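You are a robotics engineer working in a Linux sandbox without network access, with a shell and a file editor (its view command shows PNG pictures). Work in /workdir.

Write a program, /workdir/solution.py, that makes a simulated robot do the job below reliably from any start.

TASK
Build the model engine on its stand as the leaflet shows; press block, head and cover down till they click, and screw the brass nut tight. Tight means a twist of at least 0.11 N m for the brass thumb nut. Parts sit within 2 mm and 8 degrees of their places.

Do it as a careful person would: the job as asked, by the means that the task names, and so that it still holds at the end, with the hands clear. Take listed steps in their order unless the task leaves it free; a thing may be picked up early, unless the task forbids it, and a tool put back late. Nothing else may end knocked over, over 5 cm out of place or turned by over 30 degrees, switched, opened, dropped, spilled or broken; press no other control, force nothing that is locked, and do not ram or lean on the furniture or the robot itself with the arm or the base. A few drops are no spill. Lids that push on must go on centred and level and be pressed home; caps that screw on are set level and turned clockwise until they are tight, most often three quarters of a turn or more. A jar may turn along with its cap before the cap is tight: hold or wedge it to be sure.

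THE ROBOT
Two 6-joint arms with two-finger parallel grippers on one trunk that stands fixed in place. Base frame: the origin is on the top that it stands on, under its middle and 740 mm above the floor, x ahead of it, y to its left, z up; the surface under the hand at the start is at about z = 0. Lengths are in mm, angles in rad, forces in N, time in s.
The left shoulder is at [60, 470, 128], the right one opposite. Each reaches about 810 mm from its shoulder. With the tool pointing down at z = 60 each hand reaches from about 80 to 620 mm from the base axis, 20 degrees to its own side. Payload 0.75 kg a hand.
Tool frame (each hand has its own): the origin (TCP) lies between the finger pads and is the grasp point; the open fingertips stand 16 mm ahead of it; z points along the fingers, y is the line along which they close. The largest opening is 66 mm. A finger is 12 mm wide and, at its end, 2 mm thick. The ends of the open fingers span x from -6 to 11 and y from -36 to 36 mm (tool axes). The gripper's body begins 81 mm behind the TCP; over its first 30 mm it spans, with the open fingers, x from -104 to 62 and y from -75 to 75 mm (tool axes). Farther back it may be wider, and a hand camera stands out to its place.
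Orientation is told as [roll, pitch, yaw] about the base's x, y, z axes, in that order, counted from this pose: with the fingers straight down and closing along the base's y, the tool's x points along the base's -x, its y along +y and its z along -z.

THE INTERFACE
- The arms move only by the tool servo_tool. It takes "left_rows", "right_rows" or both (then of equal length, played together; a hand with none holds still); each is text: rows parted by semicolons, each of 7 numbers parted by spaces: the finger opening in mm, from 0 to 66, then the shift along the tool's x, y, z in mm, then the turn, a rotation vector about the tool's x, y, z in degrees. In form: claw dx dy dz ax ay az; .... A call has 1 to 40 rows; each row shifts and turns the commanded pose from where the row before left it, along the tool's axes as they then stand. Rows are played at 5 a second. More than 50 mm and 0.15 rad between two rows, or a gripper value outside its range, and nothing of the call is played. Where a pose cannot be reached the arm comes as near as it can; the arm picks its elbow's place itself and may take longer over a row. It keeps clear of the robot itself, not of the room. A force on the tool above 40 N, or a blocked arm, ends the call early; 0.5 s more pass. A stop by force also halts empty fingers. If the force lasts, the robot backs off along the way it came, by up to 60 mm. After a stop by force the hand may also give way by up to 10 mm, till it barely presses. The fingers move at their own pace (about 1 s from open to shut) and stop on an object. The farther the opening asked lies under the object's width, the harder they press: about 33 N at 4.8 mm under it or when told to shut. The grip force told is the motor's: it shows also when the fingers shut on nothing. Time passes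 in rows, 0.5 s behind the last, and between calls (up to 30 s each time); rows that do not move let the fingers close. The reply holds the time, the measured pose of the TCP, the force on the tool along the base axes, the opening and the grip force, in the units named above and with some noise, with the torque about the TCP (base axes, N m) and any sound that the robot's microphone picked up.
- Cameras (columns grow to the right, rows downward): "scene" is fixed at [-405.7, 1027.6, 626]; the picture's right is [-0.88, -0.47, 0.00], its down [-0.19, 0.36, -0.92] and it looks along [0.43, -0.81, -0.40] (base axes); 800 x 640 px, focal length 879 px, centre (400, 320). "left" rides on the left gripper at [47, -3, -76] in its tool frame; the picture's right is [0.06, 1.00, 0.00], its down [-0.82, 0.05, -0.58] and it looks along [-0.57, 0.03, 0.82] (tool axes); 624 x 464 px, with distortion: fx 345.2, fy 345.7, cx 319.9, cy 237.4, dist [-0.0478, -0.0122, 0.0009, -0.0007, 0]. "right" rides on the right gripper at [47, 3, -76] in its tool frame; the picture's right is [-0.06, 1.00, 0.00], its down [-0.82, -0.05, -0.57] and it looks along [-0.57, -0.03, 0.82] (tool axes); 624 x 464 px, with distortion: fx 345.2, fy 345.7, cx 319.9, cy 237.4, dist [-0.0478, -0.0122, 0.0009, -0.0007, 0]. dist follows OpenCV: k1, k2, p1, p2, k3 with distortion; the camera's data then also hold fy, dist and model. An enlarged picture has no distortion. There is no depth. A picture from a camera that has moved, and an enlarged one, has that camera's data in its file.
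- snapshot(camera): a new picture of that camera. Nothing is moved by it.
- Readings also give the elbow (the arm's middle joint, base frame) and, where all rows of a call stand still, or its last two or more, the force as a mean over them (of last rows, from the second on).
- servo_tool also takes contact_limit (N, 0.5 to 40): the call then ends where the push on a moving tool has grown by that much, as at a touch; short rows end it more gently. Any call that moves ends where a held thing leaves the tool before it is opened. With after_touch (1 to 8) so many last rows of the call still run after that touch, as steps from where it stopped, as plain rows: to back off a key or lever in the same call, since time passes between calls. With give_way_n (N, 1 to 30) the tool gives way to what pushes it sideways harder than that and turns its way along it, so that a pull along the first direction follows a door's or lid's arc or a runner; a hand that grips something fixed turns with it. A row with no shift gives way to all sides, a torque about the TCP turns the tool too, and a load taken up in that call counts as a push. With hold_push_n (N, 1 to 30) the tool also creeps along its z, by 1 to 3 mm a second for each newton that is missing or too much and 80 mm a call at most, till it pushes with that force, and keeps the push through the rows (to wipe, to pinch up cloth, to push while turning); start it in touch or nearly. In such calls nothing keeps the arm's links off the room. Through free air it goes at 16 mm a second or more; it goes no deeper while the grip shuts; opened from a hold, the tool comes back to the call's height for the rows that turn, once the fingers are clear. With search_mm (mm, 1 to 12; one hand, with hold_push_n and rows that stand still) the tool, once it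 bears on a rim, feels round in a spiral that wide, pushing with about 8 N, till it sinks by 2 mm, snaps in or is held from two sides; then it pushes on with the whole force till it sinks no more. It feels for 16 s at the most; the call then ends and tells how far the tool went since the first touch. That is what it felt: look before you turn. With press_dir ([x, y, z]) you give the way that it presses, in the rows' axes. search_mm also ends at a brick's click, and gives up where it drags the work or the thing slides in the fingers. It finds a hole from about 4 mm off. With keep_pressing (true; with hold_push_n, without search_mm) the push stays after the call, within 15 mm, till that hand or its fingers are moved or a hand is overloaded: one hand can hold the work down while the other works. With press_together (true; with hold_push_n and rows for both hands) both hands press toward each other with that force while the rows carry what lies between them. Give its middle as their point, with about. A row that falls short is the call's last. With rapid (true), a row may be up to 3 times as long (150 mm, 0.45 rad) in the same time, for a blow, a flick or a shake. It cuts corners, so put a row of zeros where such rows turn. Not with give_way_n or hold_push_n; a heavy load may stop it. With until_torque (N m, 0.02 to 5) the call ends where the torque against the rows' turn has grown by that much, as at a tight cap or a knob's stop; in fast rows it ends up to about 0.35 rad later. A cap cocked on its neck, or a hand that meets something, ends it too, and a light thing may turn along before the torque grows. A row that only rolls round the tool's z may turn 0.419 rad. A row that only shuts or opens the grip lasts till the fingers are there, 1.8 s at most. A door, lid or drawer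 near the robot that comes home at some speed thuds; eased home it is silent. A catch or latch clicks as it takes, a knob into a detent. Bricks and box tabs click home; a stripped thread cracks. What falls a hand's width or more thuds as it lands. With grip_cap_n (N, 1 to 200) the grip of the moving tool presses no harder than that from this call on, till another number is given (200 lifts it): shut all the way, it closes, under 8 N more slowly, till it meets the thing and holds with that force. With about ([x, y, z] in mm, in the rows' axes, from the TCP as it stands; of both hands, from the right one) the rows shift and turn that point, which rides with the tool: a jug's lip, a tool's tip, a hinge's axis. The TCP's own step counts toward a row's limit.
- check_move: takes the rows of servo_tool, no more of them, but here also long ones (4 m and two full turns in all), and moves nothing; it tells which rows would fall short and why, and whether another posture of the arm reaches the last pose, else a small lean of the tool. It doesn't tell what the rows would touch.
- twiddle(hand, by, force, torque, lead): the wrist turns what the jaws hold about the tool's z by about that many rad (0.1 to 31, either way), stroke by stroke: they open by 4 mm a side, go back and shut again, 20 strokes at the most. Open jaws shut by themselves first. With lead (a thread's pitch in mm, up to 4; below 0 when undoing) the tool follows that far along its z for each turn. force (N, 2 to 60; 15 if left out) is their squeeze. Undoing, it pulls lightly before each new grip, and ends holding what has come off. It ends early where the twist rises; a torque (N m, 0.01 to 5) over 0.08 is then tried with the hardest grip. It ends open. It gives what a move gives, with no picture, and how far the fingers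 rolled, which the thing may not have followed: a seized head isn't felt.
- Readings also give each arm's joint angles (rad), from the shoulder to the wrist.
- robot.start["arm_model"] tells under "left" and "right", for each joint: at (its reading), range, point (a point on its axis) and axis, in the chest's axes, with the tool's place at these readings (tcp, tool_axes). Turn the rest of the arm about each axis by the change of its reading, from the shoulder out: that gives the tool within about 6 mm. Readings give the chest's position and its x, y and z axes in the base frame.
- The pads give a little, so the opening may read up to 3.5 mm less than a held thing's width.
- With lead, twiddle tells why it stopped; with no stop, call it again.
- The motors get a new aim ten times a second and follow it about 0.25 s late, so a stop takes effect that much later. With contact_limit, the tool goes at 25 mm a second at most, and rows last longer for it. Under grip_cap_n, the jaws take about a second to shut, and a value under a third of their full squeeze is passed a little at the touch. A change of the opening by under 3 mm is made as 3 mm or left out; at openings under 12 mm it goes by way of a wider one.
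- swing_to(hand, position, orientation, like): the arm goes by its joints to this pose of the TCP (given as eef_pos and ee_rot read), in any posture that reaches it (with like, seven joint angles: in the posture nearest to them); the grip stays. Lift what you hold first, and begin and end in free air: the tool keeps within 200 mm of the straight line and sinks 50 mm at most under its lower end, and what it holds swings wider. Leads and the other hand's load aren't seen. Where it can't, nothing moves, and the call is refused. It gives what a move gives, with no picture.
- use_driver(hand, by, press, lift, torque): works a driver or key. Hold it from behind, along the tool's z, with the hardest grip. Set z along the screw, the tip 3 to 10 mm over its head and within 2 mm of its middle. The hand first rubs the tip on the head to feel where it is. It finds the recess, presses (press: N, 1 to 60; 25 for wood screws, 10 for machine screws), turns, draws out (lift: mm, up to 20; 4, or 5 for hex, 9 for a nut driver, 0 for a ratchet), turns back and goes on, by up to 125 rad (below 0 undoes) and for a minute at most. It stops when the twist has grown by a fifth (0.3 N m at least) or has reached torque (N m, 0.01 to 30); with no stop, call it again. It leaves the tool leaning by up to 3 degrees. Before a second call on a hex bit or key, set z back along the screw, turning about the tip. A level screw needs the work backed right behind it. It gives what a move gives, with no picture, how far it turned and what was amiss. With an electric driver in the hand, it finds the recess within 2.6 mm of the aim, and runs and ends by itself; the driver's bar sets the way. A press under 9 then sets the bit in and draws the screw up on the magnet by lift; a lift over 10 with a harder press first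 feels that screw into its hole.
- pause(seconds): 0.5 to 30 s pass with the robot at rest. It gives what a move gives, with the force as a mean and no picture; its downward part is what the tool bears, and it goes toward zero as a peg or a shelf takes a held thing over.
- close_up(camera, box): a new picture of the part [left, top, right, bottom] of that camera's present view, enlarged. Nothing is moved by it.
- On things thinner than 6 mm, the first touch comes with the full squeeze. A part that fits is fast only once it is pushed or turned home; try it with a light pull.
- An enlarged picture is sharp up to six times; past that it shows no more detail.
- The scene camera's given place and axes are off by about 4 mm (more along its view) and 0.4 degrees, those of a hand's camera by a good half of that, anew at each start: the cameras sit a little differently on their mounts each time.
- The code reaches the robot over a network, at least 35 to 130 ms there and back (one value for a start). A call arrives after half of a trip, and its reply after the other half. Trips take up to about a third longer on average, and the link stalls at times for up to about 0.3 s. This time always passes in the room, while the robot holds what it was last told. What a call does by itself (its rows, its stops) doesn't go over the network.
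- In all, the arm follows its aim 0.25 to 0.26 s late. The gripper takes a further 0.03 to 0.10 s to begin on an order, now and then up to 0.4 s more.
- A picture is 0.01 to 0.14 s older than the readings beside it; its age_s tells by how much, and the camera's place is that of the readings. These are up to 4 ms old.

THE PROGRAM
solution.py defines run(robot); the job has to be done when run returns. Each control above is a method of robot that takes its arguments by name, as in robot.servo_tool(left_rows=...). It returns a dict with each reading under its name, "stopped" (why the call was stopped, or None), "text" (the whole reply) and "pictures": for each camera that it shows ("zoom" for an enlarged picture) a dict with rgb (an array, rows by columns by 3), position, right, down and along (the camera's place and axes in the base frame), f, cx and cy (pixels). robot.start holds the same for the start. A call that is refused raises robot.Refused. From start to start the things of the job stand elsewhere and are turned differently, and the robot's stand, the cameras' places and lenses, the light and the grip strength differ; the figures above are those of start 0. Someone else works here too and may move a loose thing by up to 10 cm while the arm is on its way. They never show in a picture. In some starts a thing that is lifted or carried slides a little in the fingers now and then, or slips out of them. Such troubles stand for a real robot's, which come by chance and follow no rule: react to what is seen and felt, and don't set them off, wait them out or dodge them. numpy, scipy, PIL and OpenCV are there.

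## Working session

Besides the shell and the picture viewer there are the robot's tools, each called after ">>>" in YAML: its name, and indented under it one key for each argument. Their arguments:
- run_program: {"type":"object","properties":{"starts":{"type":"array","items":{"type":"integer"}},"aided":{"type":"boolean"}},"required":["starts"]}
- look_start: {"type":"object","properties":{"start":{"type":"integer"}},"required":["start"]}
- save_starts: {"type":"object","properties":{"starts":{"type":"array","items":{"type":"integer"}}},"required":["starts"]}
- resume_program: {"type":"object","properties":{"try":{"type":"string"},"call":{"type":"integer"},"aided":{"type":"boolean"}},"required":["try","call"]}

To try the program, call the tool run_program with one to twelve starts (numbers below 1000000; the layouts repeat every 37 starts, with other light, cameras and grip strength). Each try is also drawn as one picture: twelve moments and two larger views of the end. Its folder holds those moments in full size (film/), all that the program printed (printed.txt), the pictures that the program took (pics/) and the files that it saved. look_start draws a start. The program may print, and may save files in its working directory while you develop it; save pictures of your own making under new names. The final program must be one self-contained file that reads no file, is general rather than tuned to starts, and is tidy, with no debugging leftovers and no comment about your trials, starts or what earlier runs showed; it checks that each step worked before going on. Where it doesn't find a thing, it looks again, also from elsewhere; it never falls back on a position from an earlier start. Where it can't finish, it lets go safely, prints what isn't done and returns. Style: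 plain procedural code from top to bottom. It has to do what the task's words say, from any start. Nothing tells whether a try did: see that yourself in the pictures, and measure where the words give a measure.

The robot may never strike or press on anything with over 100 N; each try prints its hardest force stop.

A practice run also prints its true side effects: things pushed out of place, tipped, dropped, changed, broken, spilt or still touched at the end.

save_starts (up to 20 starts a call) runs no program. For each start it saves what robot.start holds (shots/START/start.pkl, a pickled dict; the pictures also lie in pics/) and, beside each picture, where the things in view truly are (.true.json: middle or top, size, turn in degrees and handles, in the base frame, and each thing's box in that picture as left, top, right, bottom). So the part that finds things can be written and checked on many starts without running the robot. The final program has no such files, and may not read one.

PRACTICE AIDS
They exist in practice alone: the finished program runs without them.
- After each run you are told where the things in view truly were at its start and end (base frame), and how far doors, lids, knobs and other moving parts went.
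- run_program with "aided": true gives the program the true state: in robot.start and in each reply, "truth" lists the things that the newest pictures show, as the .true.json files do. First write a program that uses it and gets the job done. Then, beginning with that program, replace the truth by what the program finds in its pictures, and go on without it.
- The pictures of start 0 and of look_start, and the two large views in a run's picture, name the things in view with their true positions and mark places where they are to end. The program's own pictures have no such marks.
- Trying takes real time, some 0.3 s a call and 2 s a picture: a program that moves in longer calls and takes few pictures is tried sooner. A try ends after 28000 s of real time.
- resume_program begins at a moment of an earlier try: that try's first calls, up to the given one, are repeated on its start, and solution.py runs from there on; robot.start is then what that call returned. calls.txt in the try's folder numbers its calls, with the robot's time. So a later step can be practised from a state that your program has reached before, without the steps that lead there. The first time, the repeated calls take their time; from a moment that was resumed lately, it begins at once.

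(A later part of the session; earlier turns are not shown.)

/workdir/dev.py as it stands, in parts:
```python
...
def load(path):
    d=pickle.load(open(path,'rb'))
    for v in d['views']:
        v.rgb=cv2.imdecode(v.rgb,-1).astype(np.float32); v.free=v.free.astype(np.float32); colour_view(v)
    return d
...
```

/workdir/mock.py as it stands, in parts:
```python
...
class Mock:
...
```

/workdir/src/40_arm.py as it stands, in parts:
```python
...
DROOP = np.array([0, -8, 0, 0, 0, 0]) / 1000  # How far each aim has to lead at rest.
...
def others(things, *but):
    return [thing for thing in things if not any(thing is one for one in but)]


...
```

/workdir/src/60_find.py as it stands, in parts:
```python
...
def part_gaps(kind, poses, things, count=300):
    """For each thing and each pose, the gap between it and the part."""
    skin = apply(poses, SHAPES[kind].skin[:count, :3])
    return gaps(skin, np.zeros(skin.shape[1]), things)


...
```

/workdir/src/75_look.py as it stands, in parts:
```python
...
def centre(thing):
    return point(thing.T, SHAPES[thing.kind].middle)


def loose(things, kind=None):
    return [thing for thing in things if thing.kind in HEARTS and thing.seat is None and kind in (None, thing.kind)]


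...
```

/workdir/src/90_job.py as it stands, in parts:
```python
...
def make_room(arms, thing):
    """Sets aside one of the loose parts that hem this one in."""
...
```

View /workdir/v/p242.png

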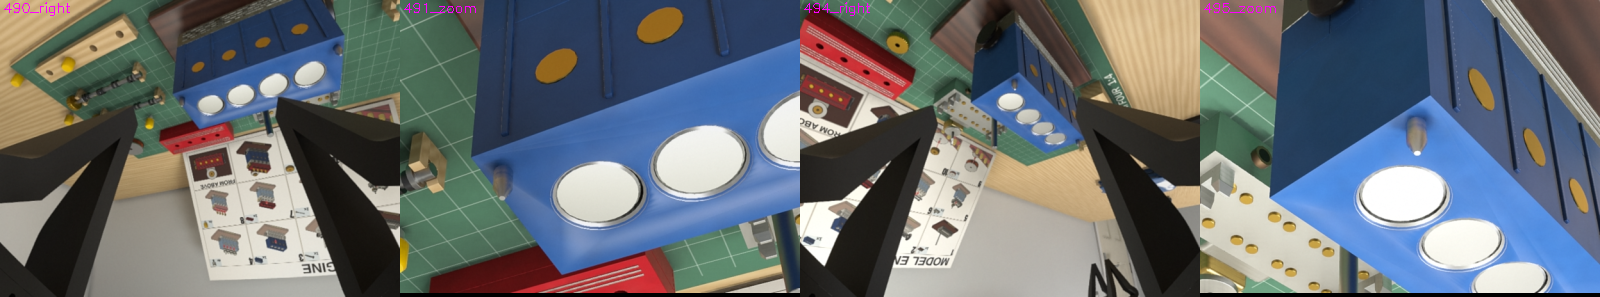

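```bash
cd /workdir; cat src/70_plan.py src/75_look.py
```

```text
# ---------------------------------------------------------------------------------------------------------------------
# Choosing a grip that suits both where a part lies and where it is to go
# ---------------------------------------------------------------------------------------------------------------------

FLAT, ALONG = np.eye(4), turn(Y * np.pi / 2)


def grips(spot, width, leans, cost=0.0, headings=(0,)):
    """Tool poses with the pads at a spot of the part, leaning from its axis by any angle between the two (degrees).

    What is thin may also be taken with the very tips.
    """
    angles = np.radians(np.linspace(*leans, 1 + round((leans[1] - leans[0]) / 11)))
    turns = [leaning(heading, lean) for heading in headings for lean in np.unique([angles, -angles])]
    return [Record(tool=pose(R, spot - R @ (PAD + Z * back)), width=width, cost=cost + back / 2)
            for R in turns for back in ((0, 2.5) if width < 20 else (0,))]


def box_grips(places, height):
    return [grip for x in places for grip in grips((x, 0, height), 54, (0, 44), abs(x) / 20, (0, np.pi))]


def shaft_grips(width, balance, places):
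    return [grip for z in places for grip in grips((0, 0, z), width, (57, 123), abs(z - balance) / 10)]


GRIPS = dict(
    crank=shaft_grips(27, -12, (-34.5, -21.5, -6.5, 6.5, 21.5)),
    block=box_grips((-35, 0, 35), 52),
    piston=grips((0, 0, 17), 23, (0, 77)) + grips((0, 0, 11), 23, (90, 170)) + grips((0, 0, -17), 10, (90, 180), 2),
    head=box_grips((-33, 33), 14),
    cam=grips((0, 0, 0), 10, (90, 90), -2) + grips((0, 0, 28), 10, (90, 90), -2) + shaft_grips(11, 14, (-14, 14, 42)),
    cover=box_grips((-35, 0, 35), 17),
    boot=grips((0, 0, 6), 14, (0, 77)) + grips((0, 0, 3), 14, (90, 170)) + grips((0, 0, -9.5), 8, (90, 180), 3),
    cleaner=grips((0, 0, 1.5), 50, (0, 110)),
    nut=grips((0, 0, 2.5), 26, (0, 99)) + grips((0, 0, -0.5), 26, (110, 176)))

# squeeze: the hardest grip (N) that a part is given; shafts are brittle, and the air cleaner is paper.
# entry: how high over its seat it first meets the engine. drop: how high over its seat it is let go.
# feet: its points that have to find their places. rests: how it may be set down on the mat.
PINS = [(-61, -19, 0), (61, -19, 0)]
FITS = dict(
    crank=Record(squeeze=12, entry=14, drop=0, feet=[(0, 0, -61), (0, 0, 61)], rests=[ALONG]),
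    block=Record(squeeze=200, entry=10, drop=0, feet=PINS, rests=[FLAT]),
    piston=Record(squeeze=20, entry=23, drop=17, feet=[(0, 0, 1)], rests=[ALONG]),
    head=Record(squeeze=200, entry=10, drop=0, feet=PINS, rests=[FLAT]),
    cam=Record(squeeze=12, entry=12, drop=0, feet=[(0, 0, -55), (0, 0, 55)], rests=[ALONG]),
    cover=Record(squeeze=200, entry=16, drop=0, feet=PINS, rests=[FLAT]),
    boot=Record(squeeze=14, entry=11, drop=0, feet=[(0, 0, -12)], rests=[ALONG]),
    cleaner=Record(squeeze=6, entry=28, drop=1, feet=[(0, 0, -7)], rests=[FLAT]),
    nut=Record(squeeze=6, entry=15, drop=11, feet=[(0, 0, -6)], rests=[FLAT, ALONG]))


def spins(kind, T):
    """The poses that come to the same thing for this part. For a round one, the first has its y axis level."""
    if kind in BOXES:
        return T[None]
    level = pose(rot(Z * np.arctan2(T[1, 2], T[0, 2])) @ rot(Y * angle(T[:3, 2], Z)), T[:3, 3])
    return level @ turn(np.arange(32)[:, None] * np.pi / 16 * Z)


def nearest_spin(kind, T, near):
    """Of the poses that come to the same thing for this part, the one that is least turned from another."""
    return T if kind in BOXES else pose(swing(near[:3, 2], T[:3, 2]) @ near[:3, :3], T[:3, 3])


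def strain(arm, tools, width, things):
    """How hard it is to work at each tool pose and to get away from it: for the joints, and for want of room."""
    poses = tools.reshape(-1, 4, 4)
    costs = np.full(len(poses), np.inf)
    index = np.flatnonzero(poses[:, 2, 2] < -0.25)
    if len(index):
        T = poses[index]
        q = posture(arm, np.stack([T, T @ shift(0, 0, -15), T @ shift(0, 0, -40), shift(0, 0, 50) @ T]))
        slack = np.where(np.ptp(q, axis=0).max(-1) < 0.7, leeway(arm, q).min(0), -1)
        able = slack > 0
        if able.any():
            room = np.array([hand_gaps(arm, stage[able], min(width, 66), things) for stage in q]).min((0, 1))
            costs[index[able]] = (0.1 / (slack[able] + 0.03) + 2 * (1 + T[able, 2, 2])
                                  + 2 * np.exp(-room / 6) + 8 * np.exp(np.minimum(-room, 50)))
    return costs.reshape(tools.shape[:-2])


def efforts(arms, kind, T, spare, things):
    """For each arm and grip: the least strain of holding the part at this pose, and the tool's pose for it."""
    widths = np.array([grip.width for grip in GRIPS[kind]])
    tools = spins(kind, T) @ np.array([[grip.tool] for grip in GRIPS[kind]])
    costs = np.zeros((len(arms), *tools.shape[:2]))
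    for (table, arm), width in itertools.product(zip(costs, arms), set(widths)):
        table[widths == width] = strain(arm, tools[widths == width], width + 2 * spare, things)
    return costs.min(2), tools[np.arange(len(tools)), costs.argmin(2)]


def clear_places(thing, things, rests, count):
    """Poses, turned every which way, in which the part could be set down on a free patch of the mat nearby."""
    form, places = SHAPES[thing.kind], []
    standing = [one for one in others(things, thing) if one.kind != "room"]
    for k in range(count):
        T = turn(Z * 2.4 * k) @ rests[k % len(rests)]
        skin = apply(T, form.skin[:, :3])
        spots = DICE.uniform(-MAT + 15 - skin.min(0)[:2], MAT - 15 - skin.max(0)[:2], (400, 2))
        poses = pose(p=np.c_[spots, np.full(400, -skin[:, 2].min())]) @ T
        room = part_gaps(thing.kind, poses, standing, 120).min(0)
        best = np.argmax(room - norm(spots - DICE.normal(thing.T[:2, 3], 15 * k), axis=1) / 25)
        if room[best] > 3:
            places.append(poses[best])
    return places


def plan(arms, thing, goal, rests=()):
    """The best way to take the part to the goal, or else to one of the rests, from where it can be taken on."""
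    kind, things, spares = thing.kind, others(arms[0].things, thing), (6, 3.5)
    takes, tools = zip(*[efforts(arms, kind, thing.T, spare, things) for spare in spares])
    takes = np.array(takes) + [grip.cost for grip in GRIPS[kind]] + 8 / np.reshape(spares, (2, 1, 1))
    puts = [np.inf + takes[0] if goal is None else efforts(arms, kind, shift(0, 0, FITS[kind].drop) @ goal, 2, things)[0]]
    for rest in rests:
        between = efforts(arms, kind, rest, 6, things)[0]
        puts.append(between + 4 + min((between + puts[0]).min(), 25))
    costs = np.array(puts)[:, None] + takes
    option, spare, side, k = np.unravel_index(costs.argmin(), costs.shape)
    width = GRIPS[kind][k].width
    return Record(thing=thing, cost=costs.min(), arm=arms[side], take=tools[spare][side, k], width=width,
                  opening=width + 2 * spares[spare], rest=[None, *rests][option])


def best_way(arms, choice, goal):
    """The best plan for any of these parts: by way of a rest, if none of them goes well to the goal at once."""
    ways = [plan(arms, one, goal) for one in choice]
    if min(way.cost for way in ways) > 12:
        ways = [plan(arms, one, goal, clear_places(one, arms[0].things, FITS[one.kind].rests, 12)) for one in choice]
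    return min(ways, key=lambda way: way.cost)


# ---------------------------------------------------------------------------------------------------------------------
# Keeping track of where everything is. A landmark is a thing whose pose is settled; a seat, a pose on the sump.
# ---------------------------------------------------------------------------------------------------------------------

STEPS = [("crank", ALONG), ("block", FLAT), *[("piston", shift(x, 0, 42)) for x in BORES], ("head", shift(0, 0, 66)),
         *[("cam", shift(0, y, 99) @ ALONG) for y in (14, -14)], ("cover", shift(0, 0, 90)),
         *[("boot", shift(x, 0, 120.4)) for x in BORES], ("cleaner", shift(0, 58, 103)), ("nut", shift(0, 58, 116.5))]
NEARBY = np.array([(-490, -330), (490, 270)])
IN_REACH = np.array([(-720, -330), (720, 340)])


def make_thing(kind, T, landmark=False, seat=None):
    return Record(kind=kind, T=T, landmark=landmark, seat=seat, astray=False, turned=0.0)


def centre(thing):
    return point(thing.T, SHAPES[thing.kind].middle)


def loose(things, kind=None):
    return [thing for thing in things if thing.kind in HEARTS and thing.seat is None and kind in (None, thing.kind)]


def engine(things):
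    """The stand and the parts that are home on it."""
    return [thing for thing in things if thing.landmark and thing.seat is not None]


def on_engine(things, seat):
    return engine(things)[0].T @ seat


def seated(things, kind, seat):
    """The part that has been put on this seat, if there is one."""
    return next((thing for thing in things if thing.kind == kind and np.array_equal(thing.seat, seat)), None)


def track_engine(things, views):
    """Finds anew where the engine stands, for it may slide on the mat. Tells whether it was made out."""
    parts = engine(things)

    def observe(T):
        shown = [moved(part, T @ part.seat) for part in parts]
        return [(view, marks_in(view, shown, others(things, *parts))) for view in views]

    for reach in 2, 12:
        found = fit(observe, parts[0].T, spread((reach, reach, 0.01), (1e-5, 1e-5, reach / 150)))
        dbg('engine %.2f %d' % (found.share, found.support), offset(SUMP, found.T)[[0, 1, 5]] * [1, 1, 1000])
        if found.share > 0.45 and found.support > 50:
            for part in parts:
                part.T = found.T @ part.seat
            return True
    return False


def note_strays(things, views):
    """Marks the loose parts that the views do not show where they were."""
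    for thing in loose(things):
        if likeness(thing.kind, thing.T[None], views)[0][0] < -0.15:
            clear = [without(view, others(things, thing)) for view in views]
            thing.astray = likeness(thing.kind, thing.T[None], clear)[0][0] < -0.15
            dbg('stray?', thing.kind, thing.T[:3, 3], thing.astray)


def take_stock(things, views, low, high):
    """Strikes out the strays, and finds the missing parts between the two corners."""
    note_strays(things, views)
    things[:] = [thing for thing in things if not thing.astray]
    views = [without(view, things) for view in views]
    atop = apply(on_engine(things, FLAT), DICE.uniform((-75, -35, 0), (75, 85, 135), (8000, 3)))
    places = np.vstack([DICE.uniform((*low, -6), (*high, 55), (150000, 3)), atop])
    room = gaps(places[:, None], np.zeros(1), things, 60.0).min(0)
    places = places[(room > 2) & (room < 56)]
    for kind in HEARTS if views else ():
        wanted, untried = sum(step[0] == kind for step in STEPS), places
        for _ in range(wanted + 2):
            if sum(thing.kind == kind for thing in things) < wanted:
                found = find(kind, views, things, sightings(kind, views, things, untried))
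                dbg('stock', kind, found.T[:3, 3], np.array([found.worth, found.match, found.share]))
                if found.share > 0.3 and found.worth > (0.05 if found.share > 0.5 else 0.1):
                    things.append(make_thing(kind, found.T))
                    views = [without(view, things[-1:]) for view in views]
                elif kind == "piston":
                    untried = untried[norm(untried - found.T[:3, 3], axis=1) > 20]


def floor_spots(things, low, high):
    spots = DICE.uniform((*low, 5), (*high, 5), (400, 3))
    return spots[~hidden(spots, np.array([0, -60, 500]), [one for one in things if one.kind not in HEARTS])]


def search(arms, near=None):
    """Looks for the parts anew: round one place, or all over the table."""
    things = arms[0].things
    if near is None:
        spots = np.vstack([floor_spots(things, *IN_REACH), floor_spots(things, -MAT - 40, MAT + 40)[:200]])
        views = survey(arms, spots, 20, 320)
        for corners in NEARBY, IN_REACH:
            take_stock(things, views, *corners)
    else:
        corners = np.clip(near[:2] + [[-150], [150]], *IN_REACH)
        lookers = arms if abs(near[0]) < 110 else [arms[int(near[0] > 0)]]
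        take_stock(things, survey(lookers, floor_spots(things, *corners), 6, 300), *corners)


def set_up(robot):
    """Gives the two arms. They share one list of things, in which the fixed ones stand at a guess."""
    things = [make_thing("robot", ROUGH_BASE), make_thing("leaflet", shift(0, 175, TABLE)), make_thing("room", FLAT),
              make_thing("mat", FLAT, True), make_thing("plinth", SUMP, True, FLAT), make_thing("sump", SUMP, True, FLAT)]
    arms = [make_arm(robot, hand, things) for hand in ("left", "right")]
    for arm, other in zip(arms, arms[::-1]):
        arm.other = other
        mount_camera(arm)
    return arms


def get_bearings(arms):
    """Finds the mat, the leaflet, the stand and the parts. Tells whether the mat and the stand were to be seen."""
    trunk, leaflet, *_ = things = arms[0].things
    inner = floor_spots(things, -MAT - 40, MAT + 40)
    views = survey(arms, inner, 4, 400)
    trunk.T = shift(*np.mean([arm.error[:3] for arm in arms], 0)) @ ROUGH_BASE
    views += survey(arms[::-1], np.vstack([inner, floor_spots(things, *NEARBY)]), 10, 340)
    if len(views) < 6:
        return False
    find_leaflet(leaflet, views)
    if not track_engine(things, views):
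        return False
    take_stock(things, views, *NEARBY)
    return True


def mat_in_view(arm, q):
    """How well the camera would see the mat from each posture, 1 at best."""
    eyes = tool_pose(arm, q) @ arm.eye.T
    rays = sight(moved(arm.eye, np.eye(4)), np.mgrid[30:624:80, 20:150:60].T) @ np.swapaxes(eyes[:, :3, :3], 1, 2)
    ground = eyes[:, None, :2, 3] + rays[..., :2] * eyes[:, None, 2:3, 3] / np.maximum(-rays[..., 2:], 0.01)
    return np.minimum(2 * (abs(ground) < MAT).all(-1).mean(1), 1)


def prospects(arm, q, thing, screens):
    """How good a look at the part each posture gives, and the way from the part to the camera."""
    skin = apply(thing.T, SHAPES[thing.kind].skin[:30, :3])
    eyes = (tool_pose(arm, q) @ arm.eye.T)[:, :3, 3]
    shown = np.array([1 - hidden(skin, eye, screens).mean() for eye in eyes])
    return 2 * shown / (shown.max() + 0.01) + mat_in_view(arm, q) - rows_to(arm, q) / 60, unit(eyes - centre(thing))


def look_at(arm, thing):
    """A wide and an enlarged view of the part from where the hand is, once the hand's true pose is known."""
    wide = picture(arm)
    located = locate(arm, wide)
    close = picture(arm, centre(thing), 1.15 * SHAPES[thing.kind].radius + 10)
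    return Record(located=located, wide=wide, close=without(close, others(arm.things, thing)))


def look_round(arm, thing):
    """Enlarged views of the part from two sides. The wide ones serve to check on all the rest."""
    looks = []
    for _ in range(2):
        q = outlooks(arm, np.tile(centre(thing), (600, 1)), 190 + SHAPES[thing.kind].radius, 90)[:60]
        if not len(q):
            raise Setback(f"the {arm.hand} camera cannot get at the {thing.kind}")
        worth, ways = prospects(arm, q, thing, others(arm.things, thing))
        worth += sum(np.minimum(angle(ways, unit(look.wide.T[:3, 3] - centre(thing))), 0.9) for look in looks)
        if thing.kind == "cover" and not looks:
            worth += 3 * np.minimum(abs(ways @ thing.T[:3, 0]), 0.65)  # Only its ends tell which way round it is.
        travel(arm, q[np.argmax(worth + np.minimum(angle(ways, Z), 0.7))])
        looks.append(look_at(arm, thing))
    wide = [look.wide for look in looks if look.located]
    note_strays(others(arm.things, thing), wide)
    if thing.seat is not None:
        track_engine(arm.things, wide)
    return [look.close for look in looks]


def examine(arms, thing):
    """Finds a loose part anew, from close by."""
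    thing.astray, things = True, others(arms[0].things, thing)
    views = look_round(arms[int(centre(thing)[0] > 0)], thing)
    places = DICE.normal(point(thing.T, Z * HEARTS[thing.kind][1]), 12, (4000, 3))
    found = find(thing.kind, views, things, [thing.T, *sightings(thing.kind, views, things, places)])
    dbg('examine', thing.kind, np.array([found.match, found.share, found.support, found.T[2, 2]]), found.T[:3, 3], offset(thing.T, found.T)[:3])
    show('ex', views, moved(thing, found.T))
    if found.match < (0.05 if found.support > 200 else 0.15) or found.share < max(0.33, 0.55 - found.match / 2):
        raise Setback(f"the {thing.kind} is not where it was")
    thing.T, thing.astray = found.T, False
    if thing.kind in ("block", "cover"):
        thing.T = right_way_round(thing, dowel_signs if thing.kind == "block" else notch_signs, views, things)


def refit(thing, guesses, pivot, doubt, views, things):
    """Fits the part to the edges in the views from each guess at its pose, turning it about the pivot (its own frame)."""
    heart, screens = shift(*pivot), others(things, thing)

    def observe(T):
        return [(view, marks_in(view, [moved(thing, T @ inv(heart))], screens)) for view in views]

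    for _ in range(2 if thing.kind == "cam" else 1):  # A camshaft may have rolled, and its lobes with it.
        found = max((fit(observe, T @ heart, doubt, starts=48) for T in guesses), key=lambda one: one.support * one.share)
        found.T = found.T @ inv(heart)
        guesses = lookalikes(thing.kind, found.T)
    dbg('refit', thing.kind, len(views), '%.2f %d' % (found.share, found.support), offset(thing.T @ heart, found.T @ heart) * MR)
    show('fit', views, moved(thing, found.T))
    return found
```

```bash
cd /workdir && cat p233.py; cat mock.py; cat mk.sh; cat x_try.py; ls runs/068_start233 | grep -v "jpg\|^c0\|^c1" | head -30
```

```text
exec(open('dev.py').read())
A,things=pickle.load(open('runs/068_start233/state390.pkl','rb'))
for a,o in zip(A,A[::-1]): a.other,a.things=o,things
goal=on_engine(things,STEPS[4][1])
L=loose(things,'piston')
for t in L:
    w=plan(A,t,goal); w2=plan(A,t,goal,clear_places(t,things,FITS['piston'].rests,12))
    print(centre(t),t.T[:3,2],w.cost,w2.cost,w2.width)
things[:]=others(things,L[1] if abs(L[0].T[2,2])<.3 else L[0])
t=loose(things,'piston')[0]
w=plan(A,t,goal); w2=plan(A,t,goal,clear_places(t,things,FITS['piston'].rests,12)); print('alone',centre(t),w.cost,w2.cost,w2.width,w2.take[:3,2])
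# kinematic smoke test: ideal vision, no contacts
exec(open('dev.py').read())
def show(*a): pass
A0=open('runs/017_start0/state32.pkl','rb').read() if os.path.exists('runs/017_start0/state32.pkl') else open(sorted(glob.glob('runs/017_start0/state*.pkl'))[0],'rb').read()
class Mock:
    class Refused(Exception): pass
    def __init__(s,A): s.A=A; s.C={a.hand:shift(*a.shoulder)@forward(a,a.q) for a in A}; s.w={a.hand:66. for a in A}; s.min=0; s.t=0
    def pause(s,**k): return s.servo_tool()
    def servo_tool(s,**k):
        r=dict(stopped='the torque' if k.get('until_torque') else None,heard='snap',text='')
        for h in s.C:
            for row in k.get(h+'_rows','').split(';') if h+'_rows' in k else []:
                x=np.array(row.split(),float); assert norm(x[1:4])<50 and norm(np.radians(x[4:]))<.15,row
                s.C[h]=s.C[h]@pose(rot(np.radians(x[4:])),x[1:4]); s.w[h]=max(x[0],s.min if x[0]==0 else 0); s.t+=.2
            T=s.C[h]; r.update({h+'_eef_pos':T[:3,3],h+'_ee_rot':Rotation.from_matrix(T[:3,:3]@DOWN).as_euler('xyz'),h+'_width':s.w[h],h+'_ft_force':[0,0,0],h+'_torque':[0,0,.3],h+'_grip_force':0})
        s.t+=.6; return r
FRICTION=FRICTION*0; DROOP=DROOP*0
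LOG=Record(robot=Record(truth=[]))
def EXP(*a): pass
_grasp=grasp
def grasp(arm,thing,hold,width): arm.robot.min=width-1; _grasp(arm,thing,hold,width)
def picture(arm,*a): return Record(T=tool_pose(arm)@arm.eye.T)
def locate(*a): return True
def without(v,t): return v
def note_strays(*a): pass
def track_engine(*a): pass
def sightings(*a): return []
def search(*a): raise Setback('search')
def likeness(*a): return [[.5]]
_screw=screw
def screw(arms,*a): arms[0].robot.min=25; return _screw(arms,*a)
def find(kind,views,things,seeds): return Record(T=seeds[0],match=.6,share=.7,support=99)
def refit(thing,guesses,*a): return Record(T=min(guesses,key=lambda T:T[2,3]+0*T[0,0]) if isinstance(guesses,list) else guesses[0],share=.7,support=99)
QUIET[0]=True
if __name__=='__main__':
  for i in map(int,sys.argv[1:]):
    A,_=pickle.loads(A0); old=things_of(i); DBG.clear(); t0=time.process_time()
    things=old
    for a,o in zip(A,A[::-1]):
        a.things,a.other=things,o; a.error*=0; a.bias=DROOP; a.berth=0; a.error[:3]=things[1].T[:3,3]-ROUGH_BASE[:3,3]; a.aim=a.q=np.array([-0.35*np.sign(a.shoulder[1]),-.3,1.75,0,1.55,0])
    R=Mock(A)
    for a in A: a.robot=R
    bad=assemble(A)[:1] or not persist(2,tighten,A)
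    print(i,'failed',bad,'%.0fs cpu %.0f'%(R.t,time.process_time()-t0),[('%.0f'%d[1],d[2],'%.2f'%d[3]) for d in DBG if d[0]=='HOOK'][:2],{str(d[1]) for d in DBG if d[0]=='SETBACK'},[d[1:] for d in DBG if d[0]=='SCREW'][-1:],[d[1:3] for d in DBG if d[0]=='touch'][-1:],'worst put %.0f'%max(d[1] for d in DBG if d[0]=='put'),flush=True)
cd /workdir; export OMP_NUM_THREADS=1 OPENBLAS_NUM_THREADS=1; python mock.py $1 > v/a.txt 2>&1 & python mock.py $2 > v/b.txt 2>&1; wait; tail -n 12 v/a.txt v/b.txt | cut -c1-250
import os
_run,_persist,_set_up=run,persist,set_up
def save_state(arms):
    pickle.dump(([Record(**{k:v for k,v in vars(a).items() if k not in('robot','other','things')}) for a in arms],arms[0].things),open('state%d.pkl'%LOG.n,'wb'))
def persist(tries,work,arms,*d):
    if d and any(t.kind==d[0] and np.allclose(t.seat,d[1]) for t in engine(arms[0].things)): return True
    kind=d[0] if d else work.__name__
    if kind=='get_bearings' and LOG.n>10: return True
    for a in arms: a.eye.rgb=a.eye.rgb.astype(np.uint8)
    dbg('=== STEP',kind); save_state(arms)
    if kind==UNTIL: return False
    return _persist(min(tries,TRIES),work,arms,*d)
TRIES=99
def EXP(*a): pass
_find,_refit,_take_stock,_track_engine=find,refit,take_stock,track_engine
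def find(kind,views,things,seeds):
    if len(views)<4: dump_case('find_'+kind,kind=kind,views=views,things=things,seeds=seeds)
    return _find(kind,views,things,seeds)
def refit(thing,guesses,pivot,doubt,views,things):
    import inspect as I
    dump_case(I.stack()[1].function+'_'+thing.kind,thing=thing,guesses=guesses,pivot=pivot,doubt=doubt,views=views,things=things)
    return _refit(thing,guesses,pivot,doubt,views,things)
def take_stock(things,views,low,high):
    dump_case('stock',things=things,views=views,low=low,high=high); return _take_stock(things,views,low,high)
def track_engine(things,views):
    dump_case('engine',things=things,views=views); return _track_engine(things,views)
def set_up(robot):
    if not robot.start['t']: return _set_up(robot)
    A,things=pickle.load(open(RESUME,'rb')); LOG.n=int(RESUME.split('state')[1][:-4])
    for a,o in zip(A,A[::-1]): a.robot,a.other,a.things,a.berth=robot,o,things,getattr(a,"berth",0)
    return A
def run(robot):
    robot.start.setdefault('t',1)
    try: _run(Logged(robot))
    except Exception:
        import traceback; dbg('CRASH',traceback.format_exc()); print('CRASH')
    import resource; dbg('END cpu %.0f mem %d'%(time.process_time(),resource.getrusage(0).ru_maxrss/1024))
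UNTIL=RESUME=None
calls.txt
dbg.txt
film.png
printed.txt
solution.py
state107.pkl
state271.pkl
state320.pkl
state33.pkl
state390.pkl
state475.pkl
```

```bash
cd /workdir && cat > room_t.py <<'EOF'
__name__='m'
exec(open('mock.py').read())
A,things=pickle.load(open('runs/068_start233/state390.pkl','rb'))
for a,o in zip(A,A[::-1]):
    a.other,a.things=o,things; a.bias=DROOP; a.aim=a.q
R=Mock(A)
for a in A: a.robot=R
L=loose(things,'piston')
print([ (t.kind,centre(t).round()) for t in loose(things)])
for t in L:
    near=others(loose(things),t); print('room',part_gaps(t.kind,t.T[None],near)[:,0].round())
for t in L:
    DBG.clear()
    try: make_room(A,t); print('ok')
    except Setback as s: print('setback',s)
    print([d for d in DBG if d[0] in('ROOM','put')], [ (t.kind,centre(t).round()) for t in L])
EOF
python room_t.py 2>&1 | tail -20; cat dev.py | head -30
```

```text
[('cover', array([117.,  89.,  15.])), ('head', array([-40.,  90.,  28.])), ('cam', array([213., -12.,  15.])), ('cam', array([213., -62.,  15.])), ('nut', array([227., 186.,  -4.])), ('boot', array([123., -79.,  14.])), ('boot', array([ 304., -126.,   12.])), ('boot', array([280., 124.,  13.])), ('boot', array([ 219., -118.,   15.])), ('piston', array([-174.,  -47.,   23.])), ('piston', array([-151.,  -79.,   11.]))]
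room [30. 30. 30. 30. 30. 30. 30. 30. 30. 18.]
room [30. 30. 30. 30. 30. 30. 30. 30. 30. 19.]
setback the fingers cannot get at the piston
[('ROOM', 'piston', np.float64(125.96542154650716))] [('piston', array([-174.,  -47.,   23.])), ('piston', array([-151.,  -79.,   11.]))]
ok
[('ROOM', 'piston', np.float64(34.5694983724655)), ('put', np.float64(2.6479663311643407))] [('piston', array([-201.,   20.,   10.])), ('piston', array([-151.,  -79.,   11.]))]
import pickle,sys,json,time,re,glob,os
for f in sorted(glob.glob('/workdir/src/*.py')): exec(compile(open(f).read(),f,'exec'))
np.set_printoptions(precision=2,suppress=True,linewidth=200)
def draw(view,shown,others=(),k=1,label=None):
    im=np.clip(view.rgb,0,255).astype(np.uint8)[:,:,::-1].copy()
    if k!=1: im=cv2.resize(im,None,fx=k,fy=k,interpolation=cv2.INTER_CUBIC)
    if len(shown):
      m=marks_in(view,shown,others)
      for a,b,l in zip(project(view,m[:,:3]),project(view,m[:,:3]+m[:,3:6]),m[:,6]):
        d=unit(b-a)*1.5;a=(a+.5)*k-.5
        cv2.line(im,tuple(((a-d)*16).astype(int).tolist()),tuple(((a+d)*16).astype(int).tolist()),[(255,0,255),(255,255,0),(0,0,255)][int(l)],1,cv2.LINE_AA,4)
    if label: cv2.putText(im,label,(3,14),0,.5,(0,0,0),3);cv2.putText(im,label,(3,14),0,.5,(255,255,255),1)
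    return im
def sheet(ims,cols=3,out='/workdir/v/a.png',w=None):
    if w: ims=[cv2.resize(i,(w,int(i.shape[0]*w/i.shape[1])),interpolation=cv2.INTER_AREA) for i in ims]
    H=max(i.shape[0] for i in ims);W=max(i.shape[1] for i in ims)
    ims=[np.pad(i,((0,H-i.shape[0]),(0,W-i.shape[1]),(0,0))) for i in ims]
    while len(ims)%cols: ims.append(ims[0]*0)
    cv2.imwrite(out,np.vstack([np.hstack(ims[k:k+cols]) for k in range(0,len(ims),cols)]))
def load(path):
    d=pickle.load(open(path,'rb'))
    for v in d['views']:
        v.rgb=cv2.imdecode(v.rgb,-1).astype(np.float32); v.free=v.free.astype(np.float32); colour_view(v)
    return d
MR=np.repeat([1,1000],3); QUIET=[False]; DBG=[]
def dbg(*a):
    DBG.append(a)
    if not QUIET[0]: print(*a)
def read_log(path):
    f=open(path+'/log.pkl','rb')
```

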